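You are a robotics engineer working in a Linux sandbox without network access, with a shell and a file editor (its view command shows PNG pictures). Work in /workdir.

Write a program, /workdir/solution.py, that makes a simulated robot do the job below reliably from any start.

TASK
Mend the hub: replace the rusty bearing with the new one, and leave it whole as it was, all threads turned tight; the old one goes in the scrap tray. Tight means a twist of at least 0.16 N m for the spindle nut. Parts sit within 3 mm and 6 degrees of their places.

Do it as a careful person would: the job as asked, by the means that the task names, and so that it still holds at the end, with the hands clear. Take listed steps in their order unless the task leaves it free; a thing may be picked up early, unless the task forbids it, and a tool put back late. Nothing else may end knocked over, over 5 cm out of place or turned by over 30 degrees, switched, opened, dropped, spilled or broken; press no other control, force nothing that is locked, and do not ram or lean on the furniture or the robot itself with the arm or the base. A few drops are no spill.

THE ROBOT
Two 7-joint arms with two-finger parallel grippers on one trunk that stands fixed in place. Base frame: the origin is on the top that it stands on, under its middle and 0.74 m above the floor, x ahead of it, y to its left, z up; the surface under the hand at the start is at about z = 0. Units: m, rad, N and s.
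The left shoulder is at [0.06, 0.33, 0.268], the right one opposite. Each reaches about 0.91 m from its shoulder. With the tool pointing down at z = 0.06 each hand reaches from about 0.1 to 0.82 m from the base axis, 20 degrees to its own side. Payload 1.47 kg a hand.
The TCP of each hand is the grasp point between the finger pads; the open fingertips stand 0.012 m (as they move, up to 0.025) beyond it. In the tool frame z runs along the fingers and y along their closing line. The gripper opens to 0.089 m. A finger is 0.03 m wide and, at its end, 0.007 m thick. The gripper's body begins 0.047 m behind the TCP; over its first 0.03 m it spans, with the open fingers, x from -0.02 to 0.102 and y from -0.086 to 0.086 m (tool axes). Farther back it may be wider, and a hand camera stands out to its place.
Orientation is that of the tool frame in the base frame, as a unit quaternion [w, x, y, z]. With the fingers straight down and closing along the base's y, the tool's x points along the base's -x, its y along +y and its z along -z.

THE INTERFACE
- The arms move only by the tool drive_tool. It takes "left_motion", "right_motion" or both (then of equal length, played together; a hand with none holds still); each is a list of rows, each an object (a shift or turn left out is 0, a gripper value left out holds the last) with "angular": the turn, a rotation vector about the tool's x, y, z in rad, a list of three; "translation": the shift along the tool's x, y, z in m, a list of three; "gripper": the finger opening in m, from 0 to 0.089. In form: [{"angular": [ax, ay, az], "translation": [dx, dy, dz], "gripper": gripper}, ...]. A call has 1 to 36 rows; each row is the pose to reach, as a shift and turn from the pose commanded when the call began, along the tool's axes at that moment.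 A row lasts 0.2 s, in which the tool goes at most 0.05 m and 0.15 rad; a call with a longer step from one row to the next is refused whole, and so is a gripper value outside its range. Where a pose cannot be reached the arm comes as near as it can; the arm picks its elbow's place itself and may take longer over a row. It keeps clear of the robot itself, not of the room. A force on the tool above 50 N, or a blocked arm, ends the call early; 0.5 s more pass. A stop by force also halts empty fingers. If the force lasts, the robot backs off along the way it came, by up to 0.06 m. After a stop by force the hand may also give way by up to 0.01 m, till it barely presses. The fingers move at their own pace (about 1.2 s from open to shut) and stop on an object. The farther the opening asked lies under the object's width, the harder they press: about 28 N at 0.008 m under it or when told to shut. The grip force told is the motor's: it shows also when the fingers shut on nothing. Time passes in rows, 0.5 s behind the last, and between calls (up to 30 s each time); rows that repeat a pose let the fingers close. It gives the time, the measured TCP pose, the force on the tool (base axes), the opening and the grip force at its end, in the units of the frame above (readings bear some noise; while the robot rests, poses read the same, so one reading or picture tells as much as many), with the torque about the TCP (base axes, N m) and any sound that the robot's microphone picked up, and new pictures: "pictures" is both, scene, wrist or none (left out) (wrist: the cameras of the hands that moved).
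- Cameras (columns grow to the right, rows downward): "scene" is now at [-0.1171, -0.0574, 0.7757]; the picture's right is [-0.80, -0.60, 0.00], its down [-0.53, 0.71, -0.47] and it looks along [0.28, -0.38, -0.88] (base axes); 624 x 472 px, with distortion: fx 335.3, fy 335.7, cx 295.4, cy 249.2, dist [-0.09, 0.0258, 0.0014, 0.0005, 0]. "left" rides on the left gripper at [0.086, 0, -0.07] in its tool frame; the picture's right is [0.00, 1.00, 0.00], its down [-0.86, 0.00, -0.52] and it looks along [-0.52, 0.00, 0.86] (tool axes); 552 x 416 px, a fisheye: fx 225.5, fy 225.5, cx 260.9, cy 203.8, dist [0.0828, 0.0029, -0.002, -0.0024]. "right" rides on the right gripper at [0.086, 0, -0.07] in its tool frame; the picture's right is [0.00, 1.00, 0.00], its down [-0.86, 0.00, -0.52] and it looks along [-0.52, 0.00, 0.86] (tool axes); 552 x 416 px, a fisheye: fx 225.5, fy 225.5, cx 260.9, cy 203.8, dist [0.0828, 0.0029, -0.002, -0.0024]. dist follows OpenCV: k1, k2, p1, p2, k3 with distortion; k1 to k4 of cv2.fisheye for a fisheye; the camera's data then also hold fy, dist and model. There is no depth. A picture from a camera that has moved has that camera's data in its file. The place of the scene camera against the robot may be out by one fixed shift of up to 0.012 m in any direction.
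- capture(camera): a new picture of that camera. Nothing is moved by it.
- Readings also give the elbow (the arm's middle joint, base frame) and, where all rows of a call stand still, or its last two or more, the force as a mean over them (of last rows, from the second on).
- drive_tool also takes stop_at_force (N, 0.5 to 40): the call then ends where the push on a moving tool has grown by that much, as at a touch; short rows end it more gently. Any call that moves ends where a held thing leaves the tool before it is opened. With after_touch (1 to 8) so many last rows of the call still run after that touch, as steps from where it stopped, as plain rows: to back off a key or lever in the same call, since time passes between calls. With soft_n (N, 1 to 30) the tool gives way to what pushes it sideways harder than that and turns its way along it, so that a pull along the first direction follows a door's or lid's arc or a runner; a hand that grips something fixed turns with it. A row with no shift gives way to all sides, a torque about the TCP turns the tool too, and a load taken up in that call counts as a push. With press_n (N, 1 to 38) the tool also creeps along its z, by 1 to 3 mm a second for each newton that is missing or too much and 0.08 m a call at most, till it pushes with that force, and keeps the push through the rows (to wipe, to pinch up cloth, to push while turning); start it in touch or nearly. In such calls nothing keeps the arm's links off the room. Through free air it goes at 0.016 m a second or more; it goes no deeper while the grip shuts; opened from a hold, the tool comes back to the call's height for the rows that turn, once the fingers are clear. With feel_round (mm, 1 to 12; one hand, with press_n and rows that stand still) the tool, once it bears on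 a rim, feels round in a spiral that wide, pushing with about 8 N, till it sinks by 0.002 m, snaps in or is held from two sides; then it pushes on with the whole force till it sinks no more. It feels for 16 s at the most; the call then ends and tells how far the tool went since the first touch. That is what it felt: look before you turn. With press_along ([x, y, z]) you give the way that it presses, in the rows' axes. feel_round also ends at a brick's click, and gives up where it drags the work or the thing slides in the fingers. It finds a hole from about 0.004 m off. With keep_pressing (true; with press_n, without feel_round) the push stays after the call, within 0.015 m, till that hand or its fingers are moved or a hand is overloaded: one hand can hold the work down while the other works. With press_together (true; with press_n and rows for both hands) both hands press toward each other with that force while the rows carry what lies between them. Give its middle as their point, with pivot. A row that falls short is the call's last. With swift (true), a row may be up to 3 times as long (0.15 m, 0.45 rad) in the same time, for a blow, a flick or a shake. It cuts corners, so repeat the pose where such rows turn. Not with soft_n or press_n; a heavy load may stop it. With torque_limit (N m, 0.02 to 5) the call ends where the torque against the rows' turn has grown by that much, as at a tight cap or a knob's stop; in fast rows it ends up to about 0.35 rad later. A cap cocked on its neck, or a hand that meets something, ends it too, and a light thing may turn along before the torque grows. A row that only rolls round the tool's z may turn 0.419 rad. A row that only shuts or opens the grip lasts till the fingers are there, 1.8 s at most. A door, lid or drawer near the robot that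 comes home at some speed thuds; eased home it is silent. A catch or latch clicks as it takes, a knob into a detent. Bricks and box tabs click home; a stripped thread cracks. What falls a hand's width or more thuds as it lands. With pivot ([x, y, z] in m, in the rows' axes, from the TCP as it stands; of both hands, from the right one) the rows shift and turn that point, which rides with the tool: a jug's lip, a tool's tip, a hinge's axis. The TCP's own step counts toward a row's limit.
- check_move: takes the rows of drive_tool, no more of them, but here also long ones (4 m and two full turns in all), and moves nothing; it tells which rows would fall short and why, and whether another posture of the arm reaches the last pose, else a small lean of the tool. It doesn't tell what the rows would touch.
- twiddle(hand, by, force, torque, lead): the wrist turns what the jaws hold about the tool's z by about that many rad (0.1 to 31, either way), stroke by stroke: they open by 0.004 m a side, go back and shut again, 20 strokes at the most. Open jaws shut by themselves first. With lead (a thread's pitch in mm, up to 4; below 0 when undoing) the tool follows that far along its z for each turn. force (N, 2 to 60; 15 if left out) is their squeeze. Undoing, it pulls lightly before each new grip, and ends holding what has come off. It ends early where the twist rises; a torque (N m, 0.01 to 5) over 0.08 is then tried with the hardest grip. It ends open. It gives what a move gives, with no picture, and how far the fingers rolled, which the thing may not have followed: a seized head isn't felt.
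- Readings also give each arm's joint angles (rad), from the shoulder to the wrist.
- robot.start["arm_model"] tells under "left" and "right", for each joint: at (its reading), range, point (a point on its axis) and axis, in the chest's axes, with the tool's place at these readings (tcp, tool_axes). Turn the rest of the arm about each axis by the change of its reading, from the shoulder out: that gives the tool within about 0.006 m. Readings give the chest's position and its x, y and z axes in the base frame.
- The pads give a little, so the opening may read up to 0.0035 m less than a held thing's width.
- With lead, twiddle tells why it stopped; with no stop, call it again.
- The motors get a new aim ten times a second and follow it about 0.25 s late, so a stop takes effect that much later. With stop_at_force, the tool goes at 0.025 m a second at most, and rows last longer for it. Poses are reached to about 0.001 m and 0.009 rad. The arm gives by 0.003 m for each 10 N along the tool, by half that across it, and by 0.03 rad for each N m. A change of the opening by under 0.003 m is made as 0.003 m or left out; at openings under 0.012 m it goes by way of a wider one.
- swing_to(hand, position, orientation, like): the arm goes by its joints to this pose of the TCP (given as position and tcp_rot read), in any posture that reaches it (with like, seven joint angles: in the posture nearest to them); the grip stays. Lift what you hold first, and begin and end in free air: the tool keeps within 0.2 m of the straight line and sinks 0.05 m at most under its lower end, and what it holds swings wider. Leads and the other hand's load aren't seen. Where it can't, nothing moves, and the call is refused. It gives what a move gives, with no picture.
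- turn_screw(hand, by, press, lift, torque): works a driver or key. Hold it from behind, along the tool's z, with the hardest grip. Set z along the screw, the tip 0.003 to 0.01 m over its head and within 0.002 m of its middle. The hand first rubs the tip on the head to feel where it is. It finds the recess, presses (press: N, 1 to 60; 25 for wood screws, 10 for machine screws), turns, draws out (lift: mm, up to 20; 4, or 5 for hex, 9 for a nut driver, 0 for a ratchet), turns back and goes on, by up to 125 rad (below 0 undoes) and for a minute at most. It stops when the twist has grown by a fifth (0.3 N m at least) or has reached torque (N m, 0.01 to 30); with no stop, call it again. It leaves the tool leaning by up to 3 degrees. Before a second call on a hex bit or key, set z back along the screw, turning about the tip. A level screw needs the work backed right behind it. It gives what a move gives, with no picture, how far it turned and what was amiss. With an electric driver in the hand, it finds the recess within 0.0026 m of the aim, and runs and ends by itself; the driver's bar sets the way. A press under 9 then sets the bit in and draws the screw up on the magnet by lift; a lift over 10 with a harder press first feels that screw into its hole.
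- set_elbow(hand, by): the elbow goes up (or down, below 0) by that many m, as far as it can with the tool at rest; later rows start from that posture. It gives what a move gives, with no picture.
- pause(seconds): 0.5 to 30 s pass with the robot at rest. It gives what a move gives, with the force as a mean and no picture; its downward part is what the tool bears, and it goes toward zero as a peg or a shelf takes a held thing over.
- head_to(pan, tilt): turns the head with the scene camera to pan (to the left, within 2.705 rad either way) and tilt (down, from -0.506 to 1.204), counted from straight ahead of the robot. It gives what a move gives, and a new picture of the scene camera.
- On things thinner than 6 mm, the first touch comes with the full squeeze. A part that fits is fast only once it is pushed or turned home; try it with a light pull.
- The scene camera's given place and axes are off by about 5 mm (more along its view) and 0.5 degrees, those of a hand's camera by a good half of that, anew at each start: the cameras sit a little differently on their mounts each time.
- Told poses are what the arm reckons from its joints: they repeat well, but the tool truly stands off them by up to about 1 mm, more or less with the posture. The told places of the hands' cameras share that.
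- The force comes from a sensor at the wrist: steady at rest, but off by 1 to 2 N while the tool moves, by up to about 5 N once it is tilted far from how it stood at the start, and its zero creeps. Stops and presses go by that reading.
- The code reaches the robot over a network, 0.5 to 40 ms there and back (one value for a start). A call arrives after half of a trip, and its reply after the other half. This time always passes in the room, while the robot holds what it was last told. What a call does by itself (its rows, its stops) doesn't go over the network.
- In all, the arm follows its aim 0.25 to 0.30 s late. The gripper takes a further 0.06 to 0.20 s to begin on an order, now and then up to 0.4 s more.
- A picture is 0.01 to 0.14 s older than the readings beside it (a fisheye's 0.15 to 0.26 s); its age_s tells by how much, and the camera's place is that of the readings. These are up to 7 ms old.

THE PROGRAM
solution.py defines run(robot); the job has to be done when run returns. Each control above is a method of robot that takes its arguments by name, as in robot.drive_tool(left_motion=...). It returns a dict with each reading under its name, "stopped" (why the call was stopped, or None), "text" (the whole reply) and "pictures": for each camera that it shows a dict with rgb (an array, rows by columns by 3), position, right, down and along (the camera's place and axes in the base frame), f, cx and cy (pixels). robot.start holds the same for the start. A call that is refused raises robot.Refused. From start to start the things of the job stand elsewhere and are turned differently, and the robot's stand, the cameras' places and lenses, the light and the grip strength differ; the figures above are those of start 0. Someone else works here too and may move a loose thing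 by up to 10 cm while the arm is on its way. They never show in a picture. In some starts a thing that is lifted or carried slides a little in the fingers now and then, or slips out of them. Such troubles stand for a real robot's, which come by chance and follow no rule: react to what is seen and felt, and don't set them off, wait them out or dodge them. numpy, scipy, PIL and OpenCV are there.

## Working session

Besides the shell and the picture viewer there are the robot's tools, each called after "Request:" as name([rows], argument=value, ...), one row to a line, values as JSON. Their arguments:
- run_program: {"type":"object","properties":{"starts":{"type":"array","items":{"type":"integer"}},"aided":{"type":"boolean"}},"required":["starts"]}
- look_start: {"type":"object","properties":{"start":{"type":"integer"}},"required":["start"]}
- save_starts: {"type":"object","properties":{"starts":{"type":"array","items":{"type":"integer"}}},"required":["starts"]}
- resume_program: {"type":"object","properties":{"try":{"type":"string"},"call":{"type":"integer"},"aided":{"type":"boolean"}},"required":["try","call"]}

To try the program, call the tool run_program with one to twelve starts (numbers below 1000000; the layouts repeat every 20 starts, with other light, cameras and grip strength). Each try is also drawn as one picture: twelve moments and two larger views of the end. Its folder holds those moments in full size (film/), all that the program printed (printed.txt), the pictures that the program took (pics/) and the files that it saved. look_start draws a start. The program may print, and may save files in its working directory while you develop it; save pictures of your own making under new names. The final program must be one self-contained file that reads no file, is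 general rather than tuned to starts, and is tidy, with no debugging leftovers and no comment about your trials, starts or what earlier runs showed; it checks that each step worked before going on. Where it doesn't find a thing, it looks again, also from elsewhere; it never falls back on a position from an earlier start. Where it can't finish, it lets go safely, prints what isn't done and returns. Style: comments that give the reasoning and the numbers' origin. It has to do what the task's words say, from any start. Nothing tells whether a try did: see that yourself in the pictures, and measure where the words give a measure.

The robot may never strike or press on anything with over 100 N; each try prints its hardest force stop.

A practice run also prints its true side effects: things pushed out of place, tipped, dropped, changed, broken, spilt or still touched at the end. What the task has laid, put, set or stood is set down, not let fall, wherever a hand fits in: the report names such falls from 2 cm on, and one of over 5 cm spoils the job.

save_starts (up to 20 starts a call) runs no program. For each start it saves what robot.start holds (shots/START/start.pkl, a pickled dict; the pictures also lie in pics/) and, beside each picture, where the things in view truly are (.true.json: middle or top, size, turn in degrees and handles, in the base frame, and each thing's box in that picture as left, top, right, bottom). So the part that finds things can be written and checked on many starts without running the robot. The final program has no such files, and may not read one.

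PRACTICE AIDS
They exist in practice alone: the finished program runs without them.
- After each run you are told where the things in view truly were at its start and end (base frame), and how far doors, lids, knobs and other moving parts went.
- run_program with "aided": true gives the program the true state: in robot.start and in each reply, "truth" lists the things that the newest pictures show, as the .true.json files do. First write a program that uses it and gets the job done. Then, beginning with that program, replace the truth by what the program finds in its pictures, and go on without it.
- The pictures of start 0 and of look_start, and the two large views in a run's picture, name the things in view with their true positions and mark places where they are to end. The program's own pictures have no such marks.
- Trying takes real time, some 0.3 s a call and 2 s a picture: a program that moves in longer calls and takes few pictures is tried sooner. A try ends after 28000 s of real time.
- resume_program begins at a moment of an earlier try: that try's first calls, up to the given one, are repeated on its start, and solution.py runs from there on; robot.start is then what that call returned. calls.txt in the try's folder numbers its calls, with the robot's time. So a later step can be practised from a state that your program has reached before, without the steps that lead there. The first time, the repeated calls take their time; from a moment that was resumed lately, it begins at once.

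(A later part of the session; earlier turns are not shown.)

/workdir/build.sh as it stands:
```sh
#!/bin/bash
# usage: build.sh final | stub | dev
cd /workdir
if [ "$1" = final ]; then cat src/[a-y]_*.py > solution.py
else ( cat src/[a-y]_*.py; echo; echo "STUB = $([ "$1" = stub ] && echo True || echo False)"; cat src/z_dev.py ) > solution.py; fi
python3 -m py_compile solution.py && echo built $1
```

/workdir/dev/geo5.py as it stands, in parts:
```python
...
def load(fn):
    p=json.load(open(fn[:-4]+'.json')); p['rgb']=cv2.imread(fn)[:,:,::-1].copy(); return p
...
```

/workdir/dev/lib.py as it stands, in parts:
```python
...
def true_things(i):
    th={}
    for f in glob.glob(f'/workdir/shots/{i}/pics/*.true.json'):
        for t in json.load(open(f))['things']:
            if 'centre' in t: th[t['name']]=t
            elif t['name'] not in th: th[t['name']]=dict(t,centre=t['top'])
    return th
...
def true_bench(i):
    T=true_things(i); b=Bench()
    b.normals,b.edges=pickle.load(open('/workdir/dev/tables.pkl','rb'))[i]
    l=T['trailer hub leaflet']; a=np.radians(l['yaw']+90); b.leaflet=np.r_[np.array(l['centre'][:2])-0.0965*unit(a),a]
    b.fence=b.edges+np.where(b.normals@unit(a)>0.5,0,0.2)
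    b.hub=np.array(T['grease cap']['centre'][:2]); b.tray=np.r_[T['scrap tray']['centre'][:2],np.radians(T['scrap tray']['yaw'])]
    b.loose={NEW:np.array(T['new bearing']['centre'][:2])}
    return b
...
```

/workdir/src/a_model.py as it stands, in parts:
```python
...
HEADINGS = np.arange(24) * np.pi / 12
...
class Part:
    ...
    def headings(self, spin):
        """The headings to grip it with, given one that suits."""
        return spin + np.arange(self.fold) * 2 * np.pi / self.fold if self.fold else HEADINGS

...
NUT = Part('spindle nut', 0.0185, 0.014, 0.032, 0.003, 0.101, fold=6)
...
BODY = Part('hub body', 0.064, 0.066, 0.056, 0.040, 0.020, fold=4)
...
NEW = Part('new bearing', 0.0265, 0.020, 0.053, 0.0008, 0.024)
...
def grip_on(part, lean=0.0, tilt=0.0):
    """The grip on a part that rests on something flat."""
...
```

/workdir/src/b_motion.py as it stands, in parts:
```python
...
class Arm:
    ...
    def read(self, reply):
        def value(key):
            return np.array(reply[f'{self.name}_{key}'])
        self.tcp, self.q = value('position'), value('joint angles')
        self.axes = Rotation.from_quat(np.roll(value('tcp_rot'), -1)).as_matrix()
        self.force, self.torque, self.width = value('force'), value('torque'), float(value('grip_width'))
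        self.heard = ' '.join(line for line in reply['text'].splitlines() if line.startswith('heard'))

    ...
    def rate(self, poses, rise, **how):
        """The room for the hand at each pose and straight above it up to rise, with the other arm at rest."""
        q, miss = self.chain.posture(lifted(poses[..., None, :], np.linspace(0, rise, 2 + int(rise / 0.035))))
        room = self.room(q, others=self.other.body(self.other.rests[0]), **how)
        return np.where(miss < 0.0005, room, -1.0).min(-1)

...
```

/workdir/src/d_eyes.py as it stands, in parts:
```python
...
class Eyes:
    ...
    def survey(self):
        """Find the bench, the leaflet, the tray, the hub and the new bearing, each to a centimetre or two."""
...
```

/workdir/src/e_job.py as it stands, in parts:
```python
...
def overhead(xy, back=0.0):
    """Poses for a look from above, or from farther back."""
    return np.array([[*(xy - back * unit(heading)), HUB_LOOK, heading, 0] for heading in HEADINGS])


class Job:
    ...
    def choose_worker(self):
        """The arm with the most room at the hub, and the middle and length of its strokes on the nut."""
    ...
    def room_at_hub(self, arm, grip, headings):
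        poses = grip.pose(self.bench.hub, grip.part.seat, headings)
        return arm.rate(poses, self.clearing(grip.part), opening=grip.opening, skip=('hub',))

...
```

Request:
run_program(starts=[200,201,202,203,204,205,206,207,208,209,210,211], aided=false)

```text
start 200: the program ran to its end; ended at 924 s after 538 calls; force stops 0; side effects: none; picture: runs/044_start200/film.png
truly, at the start (base frame, m): new bearing middle [0.094, -0.178, 0.01], turned -148.0 degrees; alloy hub body middle [0.222, -0.155, 0.053], turned -90.0 degrees; grease cap middle [0.222, -0.155, 0.102], turned -90.0 degrees; scrap tray top [0.258, -0.426, 0.004], turned -82.0 degrees; trailer hub leaflet middle [0.538, -0.085, 0.133], turned -88.0 degrees; scrap tray middle [0.258, -0.426, 0.015], turned -82.0 degrees
truly, at the end (base frame, m): alloy hub body middle [0.222, -0.155, 0.053], turned -90.0 degrees; small outer bearing middle [0.222, -0.155, 0.084], turned -87.0 degrees; thick spindle washer middle [0.222, -0.155, 0.098], turned -90.0 degrees; blue nut retainer middle [0.222, -0.155, 0.111], turned -46.0 degrees; grease cap middle [0.222, -0.155, 0.102], turned -88.0 degrees; rusty bearing middle [0.258, -0.428, 0.014], turned -4.0 degrees; scrap tray top [0.258, -0.426, 0.004], turned -82.0 degrees
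The nut is tight, at 0.27 N m.
The hub is mended.

start 201: the program ran to its end; ended at 1203 s after 721 calls; force stops 0; side effects: none; picture: runs/044_start201/film.png
truly, at the start (base frame, m): new bearing middle [0.232, 0.187, 0.01], turned -1.0 degrees; alloy hub body middle [0.122, 0.195, 0.053], turned -90.0 degrees; grease cap middle [0.122, 0.195, 0.102], turned -90.0 degrees; scrap tray top [0.221, -0.112, 0.004], turned -56.0 degrees; trailer hub leaflet middle [0.463, 0.246, 0.133], turned -78.0 degrees; scrap tray middle [0.221, -0.112, 0.015], turned -56.0 degrees
truly, at the end (base frame, m): new bearing middle [0.122, 0.195, 0.034], turned -1.0 degrees; alloy hub body middle [0.122, 0.195, 0.053], turned 90.0 degrees; grease cap middle [0.122, 0.195, 0.102], turned -91.0 degrees; rusty bearing middle [0.222, -0.114, 0.014], turned 21.0 degrees; scrap tray top [0.221, -0.112, 0.004], turned -56.0 degrees
Trying again: neither arm has room to work on the hub.
Trying again: the hub is not where it seemed to be.
Trying again: the hub is not where it seemed to be.
Trying again: the hub is not where it seemed to be.
Trying again: the hub is not where it seemed to be.
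Trying again: the hub is not where it seemed to be.
Trying again: the right arm finds no clear way.
The nut is tight, at 0.35 N m.
The hub is mended.

start 202: the program ran to its end; ended at 1056 s after 628 calls; force stops 0; side effects: none; picture: runs/044_start202/film.png
truly, at the start (base frame, m): new bearing middle [0.204, -0.287, 0.01], turned 15.0 degrees; alloy hub body middle [0.222, -0.155, 0.053], turned -90.0 degrees; grease cap middle [0.222, -0.155, 0.102], turned -90.0 degrees; scrap tray top [0.288, -0.447, 0.004], turned -69.0 degrees; trailer hub leaflet middle [0.528, -0.085, 0.133], turned -83.0 degrees; scrap tray middle [0.288, -0.447, 0.015], turned -69.0 degrees
truly, at the end (base frame, m): alloy hub body middle [0.221, -0.155, 0.053], turned -90.0 degrees; small outer bearing middle [0.222, -0.155, 0.084], turned -58.0 degrees; thick spindle washer middle [0.222, -0.156, 0.098], turned -92.0 degrees; blue nut retainer middle [0.222, -0.155, 0.111], turned -90.0 degrees; grease cap middle [0.221, -0.155, 0.102], turned -74.0 degrees; rusty bearing middle [0.287, -0.448, 0.014], turned 37.0 degrees; scrap tray top [0.288, -0.447, 0.004], turned -69.0 degrees
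Trying again: the outer bearing slipped from the fingers.
The nut is tight, at 0.27 N m.
The hub is mended.

start 203: the program ran to its end; ended at 1203 s after 692 calls; force stops 0; side effects: none; picture: runs/044_start203/film.png
truly, at the start (base frame, m): new bearing middle [0.325, -0.21, 0.01], turned 98.0 degrees; alloy hub body middle [0.196, -0.165, 0.053], turned -45.0 degrees; grease cap middle [0.196, -0.165, 0.102], turned -45.0 degrees; scrap tray top [0.332, -0.435, 0.004], turned -77.0 degrees; trailer hub leaflet middle [0.473, -0.015, 0.133], turned -39.0 degrees; scrap tray middle [0.332, -0.435, 0.015], turned -77.0 degrees
truly, at the end (base frame, m): alloy hub body middle [0.196, -0.164, 0.053], turned -45.0 degrees; small outer bearing middle [0.196, -0.165, 0.084], turned -43.0 degrees; thick spindle washer middle [0.197, -0.165, 0.098], turned -56.0 degrees; blue nut retainer middle [0.196, -0.165, 0.111], turned -150.0 degrees; grease cap middle [0.196, -0.164, 0.102], turned -59.0 degrees; rusty bearing middle [0.334, -0.436, 0.014], turned -51.0 degrees; scrap tray top [0.332, -0.435, 0.004], turned -77.0 degrees
Trying again: the washer is not between the jaws.
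The nut is tight, at 0.27 N m.
The hub is mended.

start 204: the program ran to its end; ended at 1086 s after 644 calls; force stops 0; side effects: none; picture: runs/044_start204/film.png
truly, at the start (base frame, m): new bearing middle [0.133, 0.016, 0.01], turned -144.0 degrees; alloy hub body middle [0.172, 0.195, 0.053], turned -90.0 degrees; grease cap middle [0.172, 0.195, 0.102], turned -90.0 degrees; scrap tray top [0.137, -0.122, 0.004], turned -103.0 degrees; trailer hub leaflet middle [0.48, 0.238, 0.133], turned -73.0 degrees
truly, at the end (base frame, m): new bearing middle [0.172, 0.195, 0.034], turned -145.0 degrees; alloy hub body middle [0.172, 0.195, 0.053], turned -91.0 degrees; grease cap middle [0.172, 0.195, 0.102], turned -104.0 degrees; rusty bearing middle [0.136, -0.124, 0.014], turned -59.0 degrees; scrap tray top [0.137, -0.122, 0.004], turned -103.0 degrees
Trying again: the spacer is not between the jaws.
The nut is tight, at 0.28 N m.
The hub is mended.

start 205: the program ran to its end; ended at 958 s after 562 calls; force stops 0; side effects: none; picture: runs/044_start205/film.png
truly, at the start (base frame, m): new bearing middle [0.154, -0.032, 0.01], turned -159.0 degrees; alloy hub body middle [0.172, 0.095, 0.053], turned -90.0 degrees; grease cap middle [0.172, 0.095, 0.102], turned -90.0 degrees; scrap tray top [0.285, -0.183, 0.004], turned -100.0 degrees; trailer hub leaflet middle [0.485, 0.153, 0.133], turned -78.0 degrees; scrap tray middle [0.285, -0.183, 0.015], turned -100.0 degrees
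truly, at the end (base frame, m): new bearing middle [0.172, 0.095, 0.034], turned -115.0 degrees; alloy hub body middle [0.172, 0.094, 0.053], turned 0.0 degrees; grease cap middle [0.172, 0.094, 0.102], turned -91.0 degrees; scrap tray top [0.285, -0.183, 0.004], turned -100.0 degrees
The nut is tight, at 0.30 N m.
The hub is mended.

start 206: the program ran to its end; ended at 1290 s after 763 calls; force stops 0; side effects: none; picture: runs/044_start206/film.png
truly, at the start (base frame, m): new bearing middle [0.222, -0.303, 0.01], turned 20.0 degrees; alloy hub body middle [0.196, -0.165, 0.053], turned -45.0 degrees; grease cap middle [0.196, -0.165, 0.102], turned -45.0 degrees; scrap tray top [0.351, -0.441, 0.004], turned -74.0 degrees; trailer hub leaflet middle [0.414, -0.031, 0.133], turned -28.0 degrees; scrap tray middle [0.351, -0.441, 0.015], turned -74.0 degrees
truly, at the end (base frame, m): alloy hub body middle [0.196, -0.164, 0.053], turned 136.0 degrees; small outer bearing middle [0.196, -0.165, 0.084], turned -154.0 degrees; thick spindle washer middle [0.195, -0.165, 0.098], turned -39.0 degrees; blue nut retainer middle [0.196, -0.165, 0.111], turned -60.0 degrees; grease cap middle [0.196, -0.164, 0.102], turned -59.0 degrees; rusty bearing middle [0.349, -0.445, 0.014], turned 163.0 degrees; scrap tray top [0.351, -0.441, 0.004], turned -74.0 degrees
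Trying again: the left arm cannot swing: it found no way there; nothing moved.
Trying again: the spindle nut slipped from the fingers.
Trying again: the spindle nut is not between the jaws.
Trying again: the left arm fell short of its aim.
Trying again: the left hand has no room at [ 0.216 -0.369].
Trying again: the spacer slipped from the fingers.
The nut is tight, at 0.27 N m.
The hub is mended.

start 207: the program ran to its end; ended at 960 s after 569 calls; force stops 0; side effects: none; picture: runs/044_start207/film.png
truly, at the start (base frame, m): new bearing middle [0.537, 0.219, 0.01], turned 134.0 degrees; alloy hub body middle [0.545, 0.078, 0.053], turned 180.0 degrees; grease cap middle [0.545, 0.078, 0.102], turned 180.0 degrees; scrap tray top [0.265, 0.137, 0.004], turned -146.0 degrees; scrap tray middle [0.265, 0.137, 0.015], turned -146.0 degrees; trailer hub leaflet middle [0.669, -0.194, 0.133], turned -160.0 degrees
truly, at the end (base frame, m): alloy hub body middle [0.545, 0.078, 0.053], turned 90.0 degrees; small outer bearing middle [0.545, 0.078, 0.084], turned 165.0 degrees; thick spindle washer middle [0.546, 0.078, 0.098], turned 149.0 degrees; blue nut retainer middle [0.545, 0.078, 0.111], turned 134.0 degrees; grease cap middle [0.546, 0.078, 0.102], turned 93.0 degrees; rusty bearing middle [0.262, 0.135, 0.014], turned 156.0 degrees; scrap tray top [0.265, 0.137, 0.004], turned -146.0 degrees
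The nut is tight, at 0.31 N m.
The hub is mended.

start 208: the program ran to its end; ended at 1047 s after 578 calls; force stops 0; side effects: none; picture: runs/044_start208/film.png
truly, at the start (base frame, m): new bearing middle [0.352, -0.263, 0.01], turned -163.0 degrees; alloy hub body middle [0.196, -0.165, 0.053], turned -45.0 degrees; grease cap middle [0.196, -0.165, 0.102], turned -45.0 degrees; scrap tray top [0.275, -0.37, 0.004], turned -31.0 degrees; trailer hub leaflet middle [0.355, 0.039, 0.133], turned -37.0 degrees; scrap tray middle [0.275, -0.37, 0.015], turned -31.0 degrees
truly, at the end (base frame, m): alloy hub body middle [0.196, -0.165, 0.053], turned 45.0 degrees; small outer bearing middle [0.196, -0.165, 0.084], turned -62.0 degrees; thick spindle washer middle [0.196, -0.166, 0.098], turned -46.0 degrees; blue nut retainer middle [0.196, -0.165, 0.111], turned -60.0 degrees; grease cap middle [0.196, -0.165, 0.102], turned -75.0 degrees; rusty bearing middle [0.273, -0.372, 0.014], turned -152.0 degrees; scrap tray top [0.275, -0.37, 0.004], turned -31.0 degrees
The nut is tight, at 0.32 N m.
The hub is mended.

start 209: the program ran to its end; ended at 1332 s after 788 calls; force stops 0; side effects: none; picture: runs/044_start209/film.png
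truly, at the start (base frame, m): new bearing middle [0.222, -0.376, 0.01], turned -161.0 degrees; alloy hub body middle [0.267, -0.236, 0.053], turned -45.0 degrees; grease cap middle [0.267, -0.236, 0.102], turned -45.0 degrees; scrap tray top [0.451, -0.431, 0.004], turned -28.0 degrees; trailer hub leaflet middle [0.532, -0.125, 0.133], turned -34.0 degrees; scrap tray middle [0.451, -0.431, 0.015], turned -28.0 degrees
truly, at the end (base frame, m): alloy hub body middle [0.267, -0.235, 0.053], turned -46.0 degrees; small outer bearing middle [0.267, -0.235, 0.084], turned -27.0 degrees; thick spindle washer middle [0.266, -0.235, 0.098], turned -61.0 degrees; blue nut retainer middle [0.267, -0.236, 0.112], turned -72.0 degrees; grease cap middle [0.267, -0.235, 0.102], turned -71.0 degrees; rusty bearing middle [0.451, -0.433, 0.014], turned -56.0 degrees; scrap tray top [0.451, -0.431, 0.004], turned -28.0 degrees
Trying again: the left arm fell short of its aim.
The nut is tight, at 0.58 N m.
The hub is mended.

start 210: the program ran to its end; ended at 731 s after 454 calls; force stops 0; side effects: none; picture: runs/044_start210/film.png
truly, at the start (base frame, m): new bearing middle [0.35, -0.258, 0.01], turned 46.0 degrees; alloy hub body middle [0.196, -0.165, 0.053], turned -45.0 degrees; grease cap middle [0.196, -0.165, 0.102], turned -45.0 degrees; scrap tray top [0.275, -0.419, 0.004], turned -13.0 degrees; trailer hub leaflet middle [0.461, -0.072, 0.133], turned -44.0 degrees; scrap tray middle [0.275, -0.419, 0.015], turned -13.0 degrees
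truly, at the end (base frame, m): alloy hub body middle [0.196, -0.165, 0.053], turned 45.0 degrees; small outer bearing middle [0.196, -0.165, 0.084], turned -27.0 degrees; thick spindle washer middle [0.324, -0.223, 0.003], turned -121.0 degrees; spindle nut middle [0.216, 0.063, 0.007], turned 30.0 degrees; blue nut retainer middle [0.263, -0.287, 0.007], turned -76.0 degrees; grease cap middle [0.151, -0.018, 0.028], turned 0.0 degrees; rusty bearing middle [0.277, -0.404, 0.014], turned 73.0 degrees; scrap tray top [0.275, -0.419, 0.004], turned -13.0 degrees
Trying again: the washer slipped from the fingers.
Trying again: no hand has room at the washer.
Trying again: the right arm fell short of its aim.
Trying again: the right arm fell short of its aim.
Trying again: the right arm fell short of its aim.
Trying again: the right arm fell short of its aim.
Trying again: the right arm fell short of its aim.
Giving up: the right arm fell short of its aim. Not done: fit the washer; fit the spindle nut; fit the nut retainer; fit the grease cap.
While withdrawing: the right arm fell short of its aim.

start 211: the program ran to its end; ended at 932 s after 564 calls; force stops 0; side effects: none; picture: runs/044_start211/film.png
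truly, at the start (base frame, m): new bearing middle [0.218, 0.117, 0.01], turned 59.0 degrees; alloy hub body middle [0.222, 0.245, 0.053], turned -90.0 degrees; grease cap middle [0.222, 0.245, 0.102], turned -90.0 degrees; scrap tray top [0.162, -0.056, 0.004], turned -94.0 degrees; trailer hub leaflet middle [0.57, 0.35, 0.133], turned -75.0 degrees; scrap tray middle [0.162, -0.056, 0.015], turned -94.0 degrees
truly, at the end (base frame, m): new bearing middle [0.222, 0.245, 0.034], turned 59.0 degrees; alloy hub body middle [0.221, 0.245, 0.053], turned -91.0 degrees; grease cap middle [0.221, 0.245, 0.102], turned -91.0 degrees; rusty bearing middle [0.163, -0.056, 0.014], turned -94.0 degrees; scrap tray top [0.162, -0.056, 0.004], turned -94.0 degrees
Trying again: the outer bearing slipped from the fingers.
The nut is tight, at 0.53 N m.
The hub is mended.
```

```bash
cd /workdir && md5sum solution.py && ls runs/044_start210 runs/044_start210/film && tail -40 runs/044_start210/calls.txt | cut -c1-260
```

```text
86d42c46ae3790befa987ef9ddd5a888  solution.py
runs/044_start210:
calls.txt
film
film.png
pics
printed.txt
solution.py

runs/044_start210/film:
00_0s.png
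01_13s.png
02_51s.png
03_79s.png
04_115s.png
05_174s.png
06_243s.png
07_338s.png
08_469s.png
09_548s.png
10_644s.png
11_731s.png
415 681.4 s swing_to
416 683.5 s swing_to
417 684.9 s swing_to
418 687.0 s swing_to
419 688.4 s drive_tool
420 689.4 s pause
421 689.4 s capture
422 690.9 s drive_tool
423 691.9 s pause
424 691.9 s capture
425 693.1 s drive_tool
426 696.9 s drive_tool
427 699.2 s drive_tool
428 700.2 s drive_tool
429 701.5 s drive_tool
430 702.5 s drive_tool
431 703.2 s drive_tool
432 704.0 s drive_tool
433 704.7 s drive_tool
434 705.5 s drive_tool
435 706.2 s drive_tool
436 707.0 s drive_tool
437 709.1 s swing_to
438 710.2 s swing_to
439 711.4 s swing_to
440 712.6 s swing_to
441 713.3 s drive_tool
442 714.3 s pause
443 714.3 s capture
444 716.7 s drive_tool
445 719.6 s drive_tool
446 720.8 s drive_tool
447 721.5 s drive_tool
448 723.5 s drive_tool
449 724.7 s swing_to
450 725.9 s swing_to
451 727.1 s swing_to
452 728.6 s swing_to
453 729.8 s swing_to
454 731.1 s swing_to
```

View /workdir/runs/044_start210/film.png

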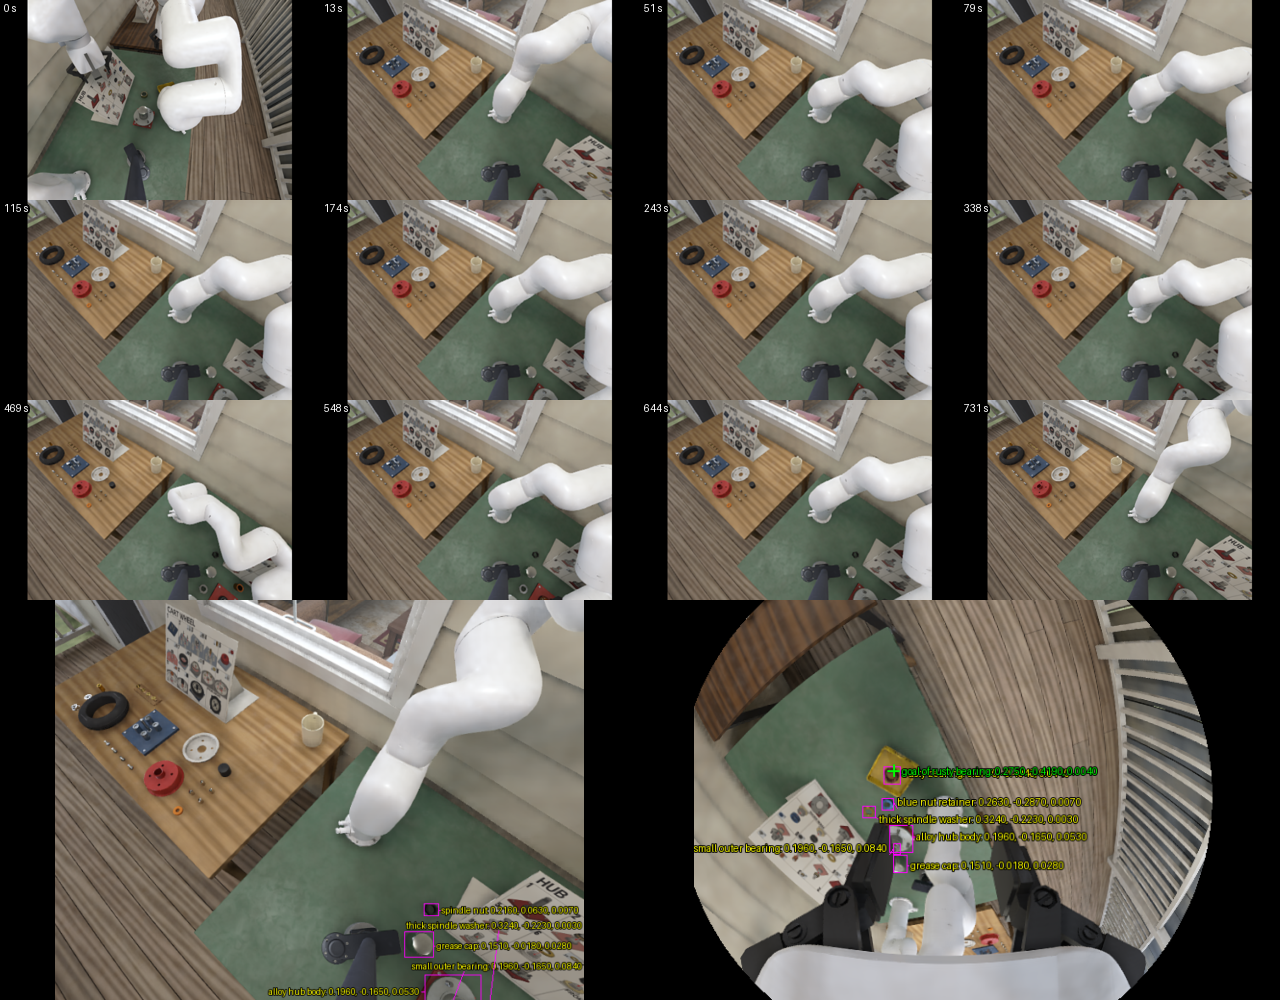

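View /workdir/runs/044_start205/film.png

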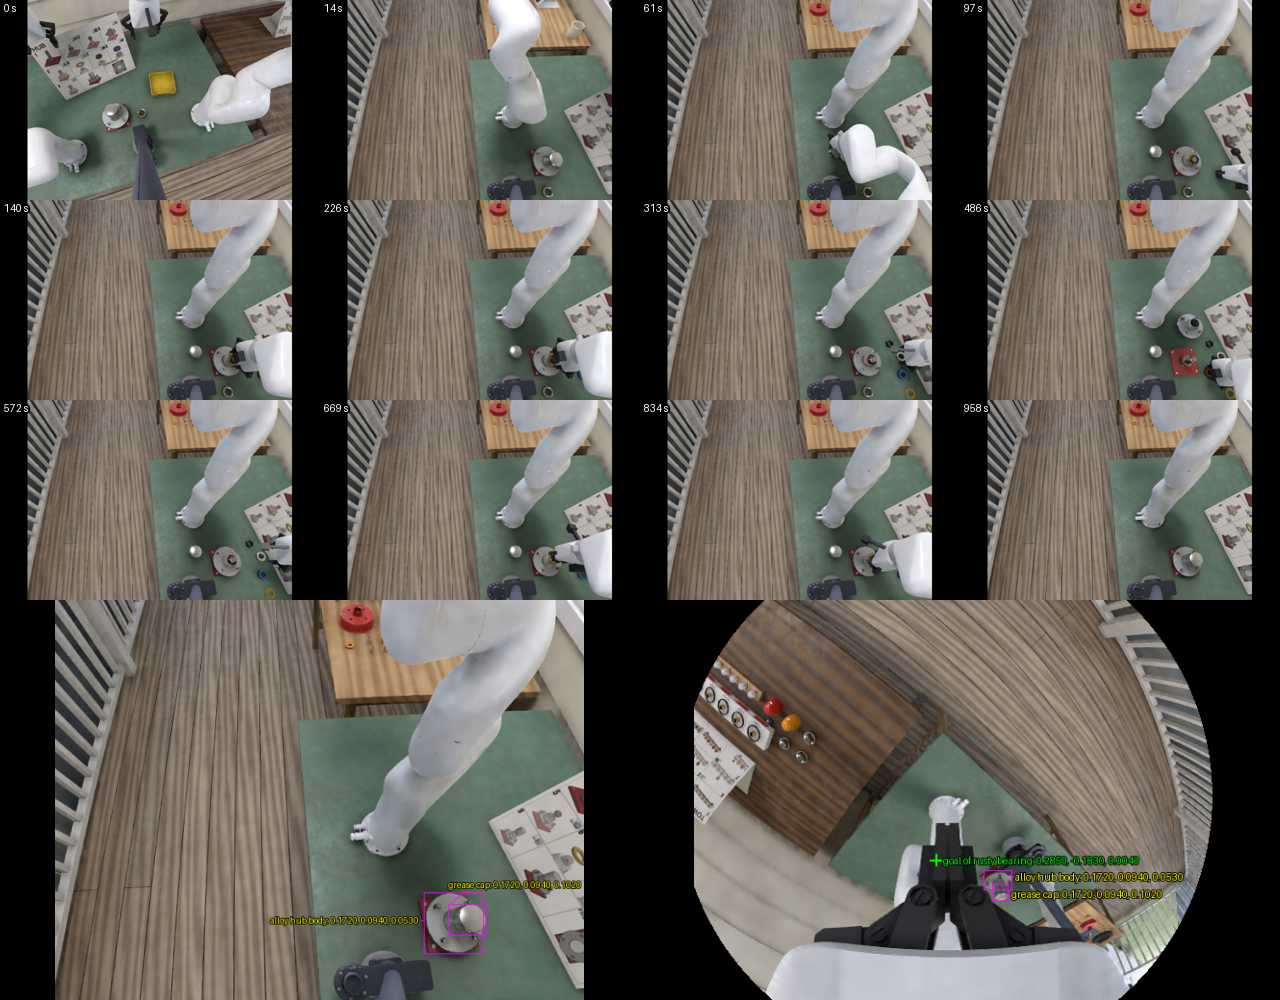

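```bash
cd /workdir && ls runs/044_start205/pics | grep png | tr '\n' ' '; echo; ls runs/044_start201/pics | grep png | head -70 | tr '\n' ' '; echo; grep -n capture runs/044_start205/calls.txt | awk '{print $2}' | tr '\n' ' '; python3 - <<'EOF'
import glob,json,numpy as np,cv2
ims=[]
for f in sorted(glob.glob('runs/044_start205/pics/*.png')):
    c=json.load(open(f[:-4]+'.json'))
    if 'scene' not in f and np.hypot(c['position'][0]-0.285,c['position'][1]+0.183)<0.17:
        im=cv2.imread(f); cv2.putText(im,f[-13:],(5,20),0,0.6,(0,255,255),1); ims.append(im); print(f[-13:],end=' ')
ims=ims[:6]
while len(ims)%3: ims.append(ims[0]*0)
cv2.imwrite('/tmp/t205.png',np.vstack([np.hstack(ims[i:i+3]) for i in range(0,len(ims),3)]))
fs=sorted(glob.glob('runs/044_start201/pics/*scene.png'))[:6]
ims=[cv2.resize(cv2.imread(f),None,fx=0.8,fy=0.8) for f in fs]
cv2.imwrite('/tmp/t201.png',np.vstack([np.hstack(ims[:3]),np.hstack(ims[3:])]))
EOF
```

```text
000_left.png 000_right.png 000_scene.png 001_scene.png 002_scene.png 003_scene.png 004_scene.png 005_scene.png 020_right.png 024_right.png 028_right.png 031_right.png 047_right.png 051_right.png 060_right.png 074_right.png 078_right.png 087_right.png 159_right.png 163_right.png 170_right.png 179_right.png 183_right.png 190_right.png 212_right.png 215_right.png 223_right.png 232_right.png 235_right.png 243_right.png 252_right.png 255_right.png 262_right.png 276_right.png 280_right.png 287_right.png 290_right.png 293_right.png 303_right.png 320_right.png 323_right.png 332_right.png 344_right.png 347_right.png 355_right.png 381_right.png 389_right.png 425_right.png 435_right.png 441_right.png 444_right.png 456_right.png 529_right.png 532_right.png 544_right.png 550_right.png 557_right.png 564_right.png 584_right.png 592_right.png 
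000_left.png 000_right.png 000_scene.png 001_scene.png 002_scene.png 003_scene.png 004_scene.png 005_scene.png 006_scene.png 007_scene.png 008_scene.png 009_scene.png 010_scene.png 016_scene.png 017_scene.png 018_scene.png 019_scene.png 020_scene.png 022_scene.png 023_scene.png 024_scene.png 025_scene.png 026_scene.png 028_scene.png 029_scene.png 030_scene.png 031_scene.png 032_scene.png 034_scene.png 035_scene.png 036_scene.png 037_scene.png 038_scene.png 040_scene.png 041_scene.png 042_scene.png 043_scene.png 044_scene.png 048_right.png 056_right.png 060_right.png 079_right.png 082_right.png 091_right.png 104_right.png 109_right.png 117_right.png 250_right.png 253_right.png 261_right.png 269_right.png 272_right.png 280_right.png 328_right.png 331_right.png 339_right.png 347_right.png 351_right.png 359_right.png 367_right.png 371_right.png 378_right.png 393_right.png 396_right.png 399_right.png 406_right.png 409_right.png 419_right.png 428_right.png 432_right.png 
26.9 33.4 37.5 39.9 55.6 61.3 74.2 87.4 92.9 103.2 234.7 240.1 251.2 261.8 268.1 278.1 299.9 308.0 321.2 339.9 344.9 355.7 369.7 377.3 387.6 407.5 412.9 423.8 427.5 431.8 447.2 474.5 478.8 493.3 511.9 517.1 531.0 572.9 587.1 627.9 643.5 651.3 655.3 668.9 847.5 852.0 868.7 874.1 879.4 885.7 909.8 922.8 000_right.png 280_right.png 287_right.png 290_right.png 293_right.png 
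```

Request:
save_starts(starts=[201,210])

```text
shots/201: start.pkl, pics/000_scene.true.json, pics/000_right.true.json, pics/000_left.true.json
shots/210: start.pkl, pics/000_scene.true.json, pics/000_right.true.json, pics/000_left.true.json
```

View /tmp/t205.png

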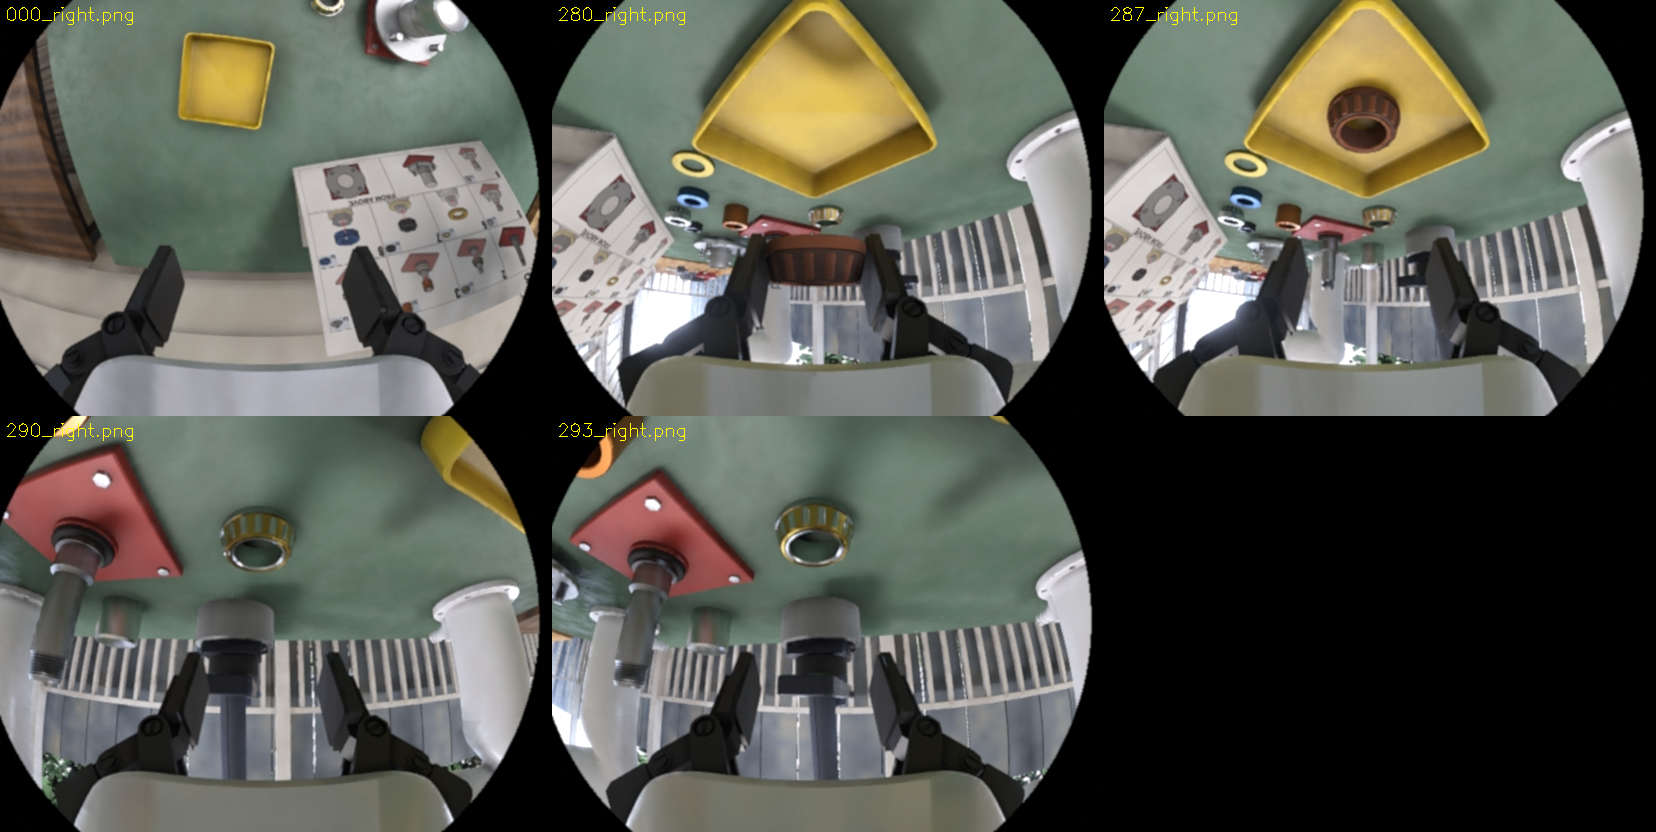

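View /tmp/t201.png

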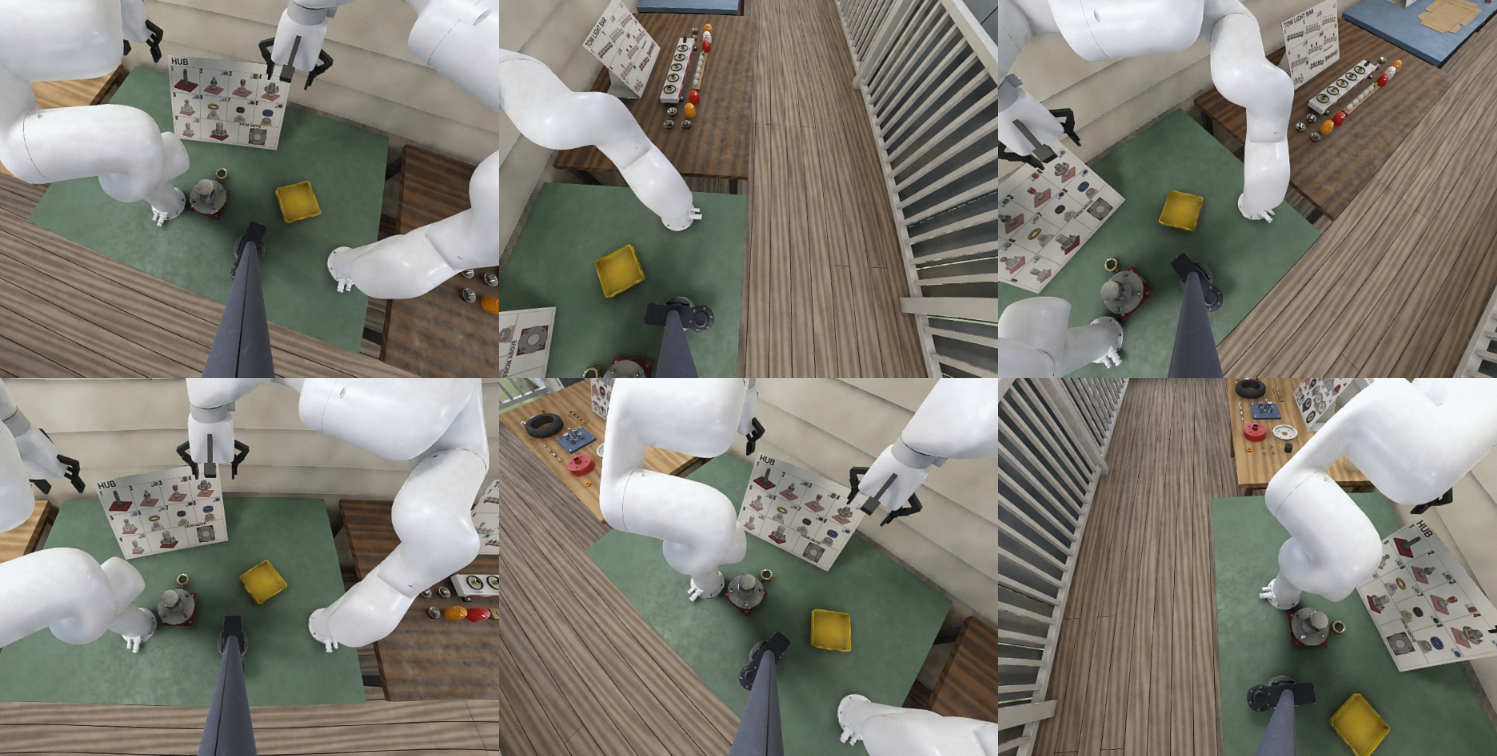

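```bash
cd /workdir && sed -n 1,50p runs/044_start201/calls.txt | awk '{printf "%s:%s ",$1,$4}'; cat > dev/s201.py <<'EOF'
exec(open('/workdir/dev/lib.py').read())
import os
np.set_printoptions(suppress=True,linewidth=200,precision=3)
n=sys.argv[1]
start=pickle.load(open(f'/workdir/shots/{n}/start.pkl','rb'))
files=sorted(glob.glob(f'/workdir/runs/044_start{n}/pics/*scene.png'))[1:]
class R:
    def __init__(s): s.start=start
    def head_to(s,**k):
        f=files.pop(0); return dict(pictures=dict(scene=dict(json.load(open(f[:-4]+'.json')),rgb=cv2.imread(f)[...,::-1])))
job=Job(R()); b=job.bench; T=true_things(n)
for k in range(2):
    b.daring=0.3*k
    job.eyes.survey()
    print('hub',b.hub,'true',T['grease cap']['centre'],'plate',np.degrees(b.plate),'leaflet',b.leaflet,true_bench(int(n)%20).leaflet,'new',b.loose[NEW])
    try: job.choose_worker(); print(job.worker.name,job.home,job.sweep)
    except Trouble as t: print(t)
    for arm in job.arms:
        print(arm.name,'body',job.room_at_hub(arm,grip_on(BODY),BODY.headings(b.plate))*1000)
        print('  nut',(job.room_at_hub(arm,grip_on(NUT),HEADINGS)*1000).round(1))
        print('  look',(arm.rate(overhead(b.hub),0)*1000).round(1))
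EOF
python3 dev/s201.py 201
```

```text
1:head_to 2:head_to 3:head_to 4:head_to 5:head_to 6:head_to 7:head_to 8:head_to 9:head_to 10:head_to 11:swing_to 12:swing_to 13:swing_to 14:drive_tool 15:head_to 16:head_to 17:head_to 18:head_to 19:head_to 20:drive_tool 21:head_to 22:head_to 23:head_to 24:head_to 25:head_to 26:drive_tool 27:head_to 28:head_to 29:head_to 30:head_to 31:head_to 32:drive_tool 33:head_to 34:head_to 35:head_to 36:head_to 37:head_to 38:drive_tool 39:head_to 40:head_to 41:head_to 42:head_to 43:head_to 44:drive_tool 45:pause 46:capture 47:swing_to 48:swing_to 49:swing_to 50:swing_to hub [0.123 0.207] true [0.122, 0.195, 0.102] plate 0.0 leaflet [0.373 0.232 0.209] [0.369 0.226 0.209] new [0.232 0.192]
neither arm has room to work on the hub
left body [-1000. -1000. -1000. -1000.]
  nut [-1000. -1000. -1000. -1000. -1000. -1000. -1000. -1000. -1000. -1000. -1000. -1000. -1000. -1000. -1000. -1000. -1000. -1000. -1000. -1000. -1000. -1000. -1000. -1000.]
  look [   -6.4   -10.2   -11.9    -8.2    -6.4    -6.4   -10.4   -20.  -1000.    -20.2   -14.6    -6.4    -6.4   -10.2   -11.9    -8.2    -6.4    -6.4    -6.4    -6.4    -6.4    -6.4    -6.4    -6.4]
right body [ -0.433 -11.882  -0.433 -10.223]
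  nut [ -0.3  -0.3  -0.5  -0.3  -0.3  -0.3 -11.9 -21.9 -24.7 -18.5  -6.9  -0.3  -0.3  -0.3  -0.5  -0.3  -0.3  -8.5 -10.2  -0.3  -0.3  -0.3  -0.3  -0.3]
  look [ -3.8 -10.2 -11.9  -8.2  -0.4  -0.3 -10.4 -20.  -22.7 -16.8  -5.6  -0.3  -3.8 -10.2 -11.9  -8.2  -0.4  -8.5 -10.2  -0.3  -0.3  -0.3  -0.3  -0.3]
hub [0.123 0.207] true [0.122, 0.195, 0.102] plate 0.0 leaflet [0.373 0.232 0.209] [0.369 0.226 0.209] new [-0.02  0.33]
right 0.0 1.0471975511965976
left body [-1000. -1000. -1000. -1000.]
  nut [-1000. -1000. -1000. -1000. -1000. -1000. -1000. -1000. -1000. -1000. -1000. -1000. -1000. -1000. -1000. -1000. -1000. -1000. -1000. -1000. -1000. -1000. -1000. -1000.]
  look [   -3.6    -8.8   -10.5    -6.7    -3.6    -3.6    -9.    -18.6 -1000.    -18.8   -13.1    -5.     -3.6    -8.8   -10.5    -6.7    -3.6    -3.6    -3.6    -3.6    -3.6    -3.6    -3.6    -3.6]
right body [  0.984 -15.526   0.984  -7.351]
  nut [  1.1   1.1   0.9   1.1   1.1  -1.5 -10.5 -20.4 -23.3 -17.1  -5.5   1.1   1.1   1.1   0.9   1.1   1.1  -5.7  -7.4   1.1   1.1   1.1   1.1   1.1]
  look [ -2.4  -8.8 -10.5  -6.7   1.1  -6.3 -13.9 -19.1 -21.2 -15.4  -4.2   1.1  -2.4  -8.8 -10.5  -6.7   1.1  -5.7  -7.4   1.1   1.1   1.1   1.1   1.1]
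```

```bash
cd /workdir && ./build.sh dev
```

```text
built dev
```

Request:
run_program(starts=[206,209,210], aided=true)

```text
start 206: the program ran to its end; ended at 1106 s after 656 calls; force stops 0; side effects: none; picture: runs/046_start206/film.png
truly, at the start (base frame, m): new bearing middle [0.222, -0.303, 0.01], turned 20.0 degrees; alloy hub body middle [0.196, -0.165, 0.053], turned -45.0 degrees; grease cap middle [0.196, -0.165, 0.102], turned -45.0 degrees; scrap tray top [0.351, -0.441, 0.004], turned -74.0 degrees; trailer hub leaflet middle [0.414, -0.031, 0.133], turned -28.0 degrees; scrap tray middle [0.351, -0.441, 0.015], turned -74.0 degrees
truly, at the end (base frame, m): alloy hub body middle [0.196, -0.164, 0.053], turned -136.0 degrees; small outer bearing middle [0.196, -0.165, 0.084], turned -27.0 degrees; thick spindle washer middle [0.195, -0.165, 0.098], turned -50.0 degrees; blue nut retainer middle [0.196, -0.165, 0.111], turned -53.0 degrees; grease cap middle [0.196, -0.164, 0.102], turned -42.0 degrees; rusty bearing middle [0.351, -0.443, 0.014], turned -89.0 degrees; scrap tray top [0.351, -0.441, 0.004], turned -74.0 degrees
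hub left [-0.1, -0.9]
  41 grip grease cap by [0.0, 0.0, 0.0] 0 left ([-2.5, -0.8, 0.1], 0)
felt [-0.8, -0.4]
Trying again: the left arm cannot swing: it found no way there; nothing moved.
  233 grip outer bearing by [0.0, 0.0, 0.0] 0 left ([-1.2, -0.4, -14.5], 3)
  303 spot new bearing 0.0  ([-1.5, 4.5], 0)
  303 spot nut retainer 0.59  ([1.2, 2.5], 0)
  303 spot outer bearing 0.0  ([-0.3, -1.2], 0)
  318 spot rusty bearing 0.58  ([1.3, -3.7], 0)
  353 spot new bearing 0.48  ([-0.5, -2.2], 0)
  410 grip hub body by [0.0, 0.0, 5.2] 0 left ([-1.3, -0.4, 1.5], 0)
Trying again: the left arm cannot swing: it found no way there; nothing moved.
The nut is tight, at 0.27 N m.
The hub is mended.
calls 656 clock 1105.5 cpu 38 step refit grease cap

start 209: the program ran to its end; ended at 1121 s after 642 calls; force stops 0; side effects: none; picture: runs/046_start209/film.png
truly, at the start (base frame, m): new bearing middle [0.222, -0.376, 0.01], turned -161.0 degrees; alloy hub body middle [0.267, -0.236, 0.053], turned -45.0 degrees; grease cap middle [0.267, -0.236, 0.102], turned -45.0 degrees; scrap tray top [0.451, -0.431, 0.004], turned -28.0 degrees; trailer hub leaflet middle [0.532, -0.125, 0.133], turned -34.0 degrees; scrap tray middle [0.451, -0.431, 0.015], turned -28.0 degrees
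truly, at the end (base frame, m): alloy hub body middle [0.266, -0.235, 0.053], turned -136.0 degrees; small outer bearing middle [0.266, -0.235, 0.084], turned -43.0 degrees; thick spindle washer middle [0.266, -0.236, 0.098], turned -43.0 degrees; blue nut retainer middle [0.267, -0.236, 0.111], turned -43.0 degrees; grease cap middle [0.266, -0.236, 0.102], turned -43.0 degrees; rusty bearing middle [0.454, -0.431, 0.014], turned -48.0 degrees; scrap tray top [0.451, -0.431, 0.004], turned -28.0 degrees
hub left [-0.4, 0.2]
  37 grip grease cap by [0.0, 0.0, 0.0] 0 left ([-1.3, -1.5, 1.1], 0)
felt [-1.9, 0.5]
  152 grip washer by [0.0, 0.0, 4.4] 0 left ([2.1, -0.9, -2.5], 0)
  199 grip outer bearing by [0.0, 0.0, 0.0] 0 left ([0.6, -1.2, -9.0], 1)
  217 grip hub body by [0.0, 0.0, 3.5] 0 left ([1.9, -0.4, -2.5], 0)
  262 grip rusty bearing by [0.0, 0.0, 0.0] 0 left ([0.5, 0.8, 1.9], 2)
  287 spot rusty bearing 0.54  ([0.6, -2.0], 0)
The nut is tight, at 0.30 N m.
  615 spot grease cap 0.44  ([-0.2, -0.5], 0)
The hub is mended.
calls 642 clock 1120.6 cpu 35 step refit grease cap

start 210: the program ran to its end; ended at 1208 s after 698 calls; force stops 0; side effects: none; picture: runs/046_start210/film.png
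truly, at the start (base frame, m): new bearing middle [0.35, -0.258, 0.01], turned 46.0 degrees; alloy hub body middle [0.196, -0.165, 0.053], turned -45.0 degrees; grease cap middle [0.196, -0.165, 0.102], turned -45.0 degrees; scrap tray top [0.275, -0.419, 0.004], turned -13.0 degrees; trailer hub leaflet middle [0.461, -0.072, 0.133], turned -44.0 degrees; scrap tray middle [0.275, -0.419, 0.015], turned -13.0 degrees
truly, at the end (base frame, m): alloy hub body middle [0.196, -0.166, 0.053], turned -135.0 degrees; small outer bearing middle [0.196, -0.165, 0.084], turned -41.0 degrees; thick spindle washer middle [0.196, -0.165, 0.098], turned 30.0 degrees; blue nut retainer middle [0.196, -0.165, 0.111], turned -15.0 degrees; grease cap middle [0.196, -0.166, 0.102], turned -57.0 degrees; rusty bearing middle [0.273, -0.421, 0.014], turned 80.0 degrees; scrap tray top [0.275, -0.419, 0.004], turned -13.0 degrees
hub left [-1.8, 0.7]
felt [0.3, 0.5]
  212 grip outer bearing by [0.0, 0.0, 0.0] 0 left ([-0.5, -0.6, -12.0], 1)
Trying again: the rusty bearing slipped from the fingers.
  274 spot rusty bearing 0.0 0.0 ([4.8, -4.9], 12)
  289 spot rusty bearing 0.0 0.0 ([4.8, -4.9], 12)
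  297 spot rusty bearing 0.0 0.0 ([4.8, -4.9], 12)
  307 spot rusty bearing 0.0 0.0 ([4.8, -4.9], 12)
  315 spot rusty bearing 0.0 0.0 ([4.8, -4.9], 12)
  325 spot rusty bearing 0.39 1.85 ([156.8, -246.3], 12)
  333 spot rusty bearing 0.0 1.85 ([156.8, -246.3], 12)
  336 rise rusty bearing 10.5 (9.0, 12)
  339 rise rusty bearing 11.5 (9.0, 12)
  342 rise rusty bearing 9.0 (9.0, 12)
  345 rise rusty bearing 13.5 (9.0, 12)
  358 grip rusty bearing by [0.0, 0.0, 0.0] 0 left ([-0.3, -1.7, 1.1], 12)
  371 spot washer 0.56  ([-2.1, -0.6], 0)
  371 spot spacer 0.0  ([-1.3, -0.9], 0)
  371 spot rusty bearing 0.0  ([-1.8, 0.5], 0)
Trying again: the new bearing slipped from the fingers.
  415 spot spacer 0.68  ([-2.4, -0.4], 0)
Trying again: the washer slipped from the fingers.
  552 spot washer 0.69 0.0 ([-1.7, 2.0], 18)
  555 spot washer 0.59 0.0 ([-3.4, -0.3], 18)
  564 grip washer by [0.0, 0.0, 0.0] 0 left ([3.2, -0.6, -6.2], 18)
The nut is tight, at 0.27 N m.
  671 spot grease cap 0.45  ([-1.4, -0.2], 0)
The hub is mended.
calls 698 clock 1208.0 cpu 61 step refit grease cap
```

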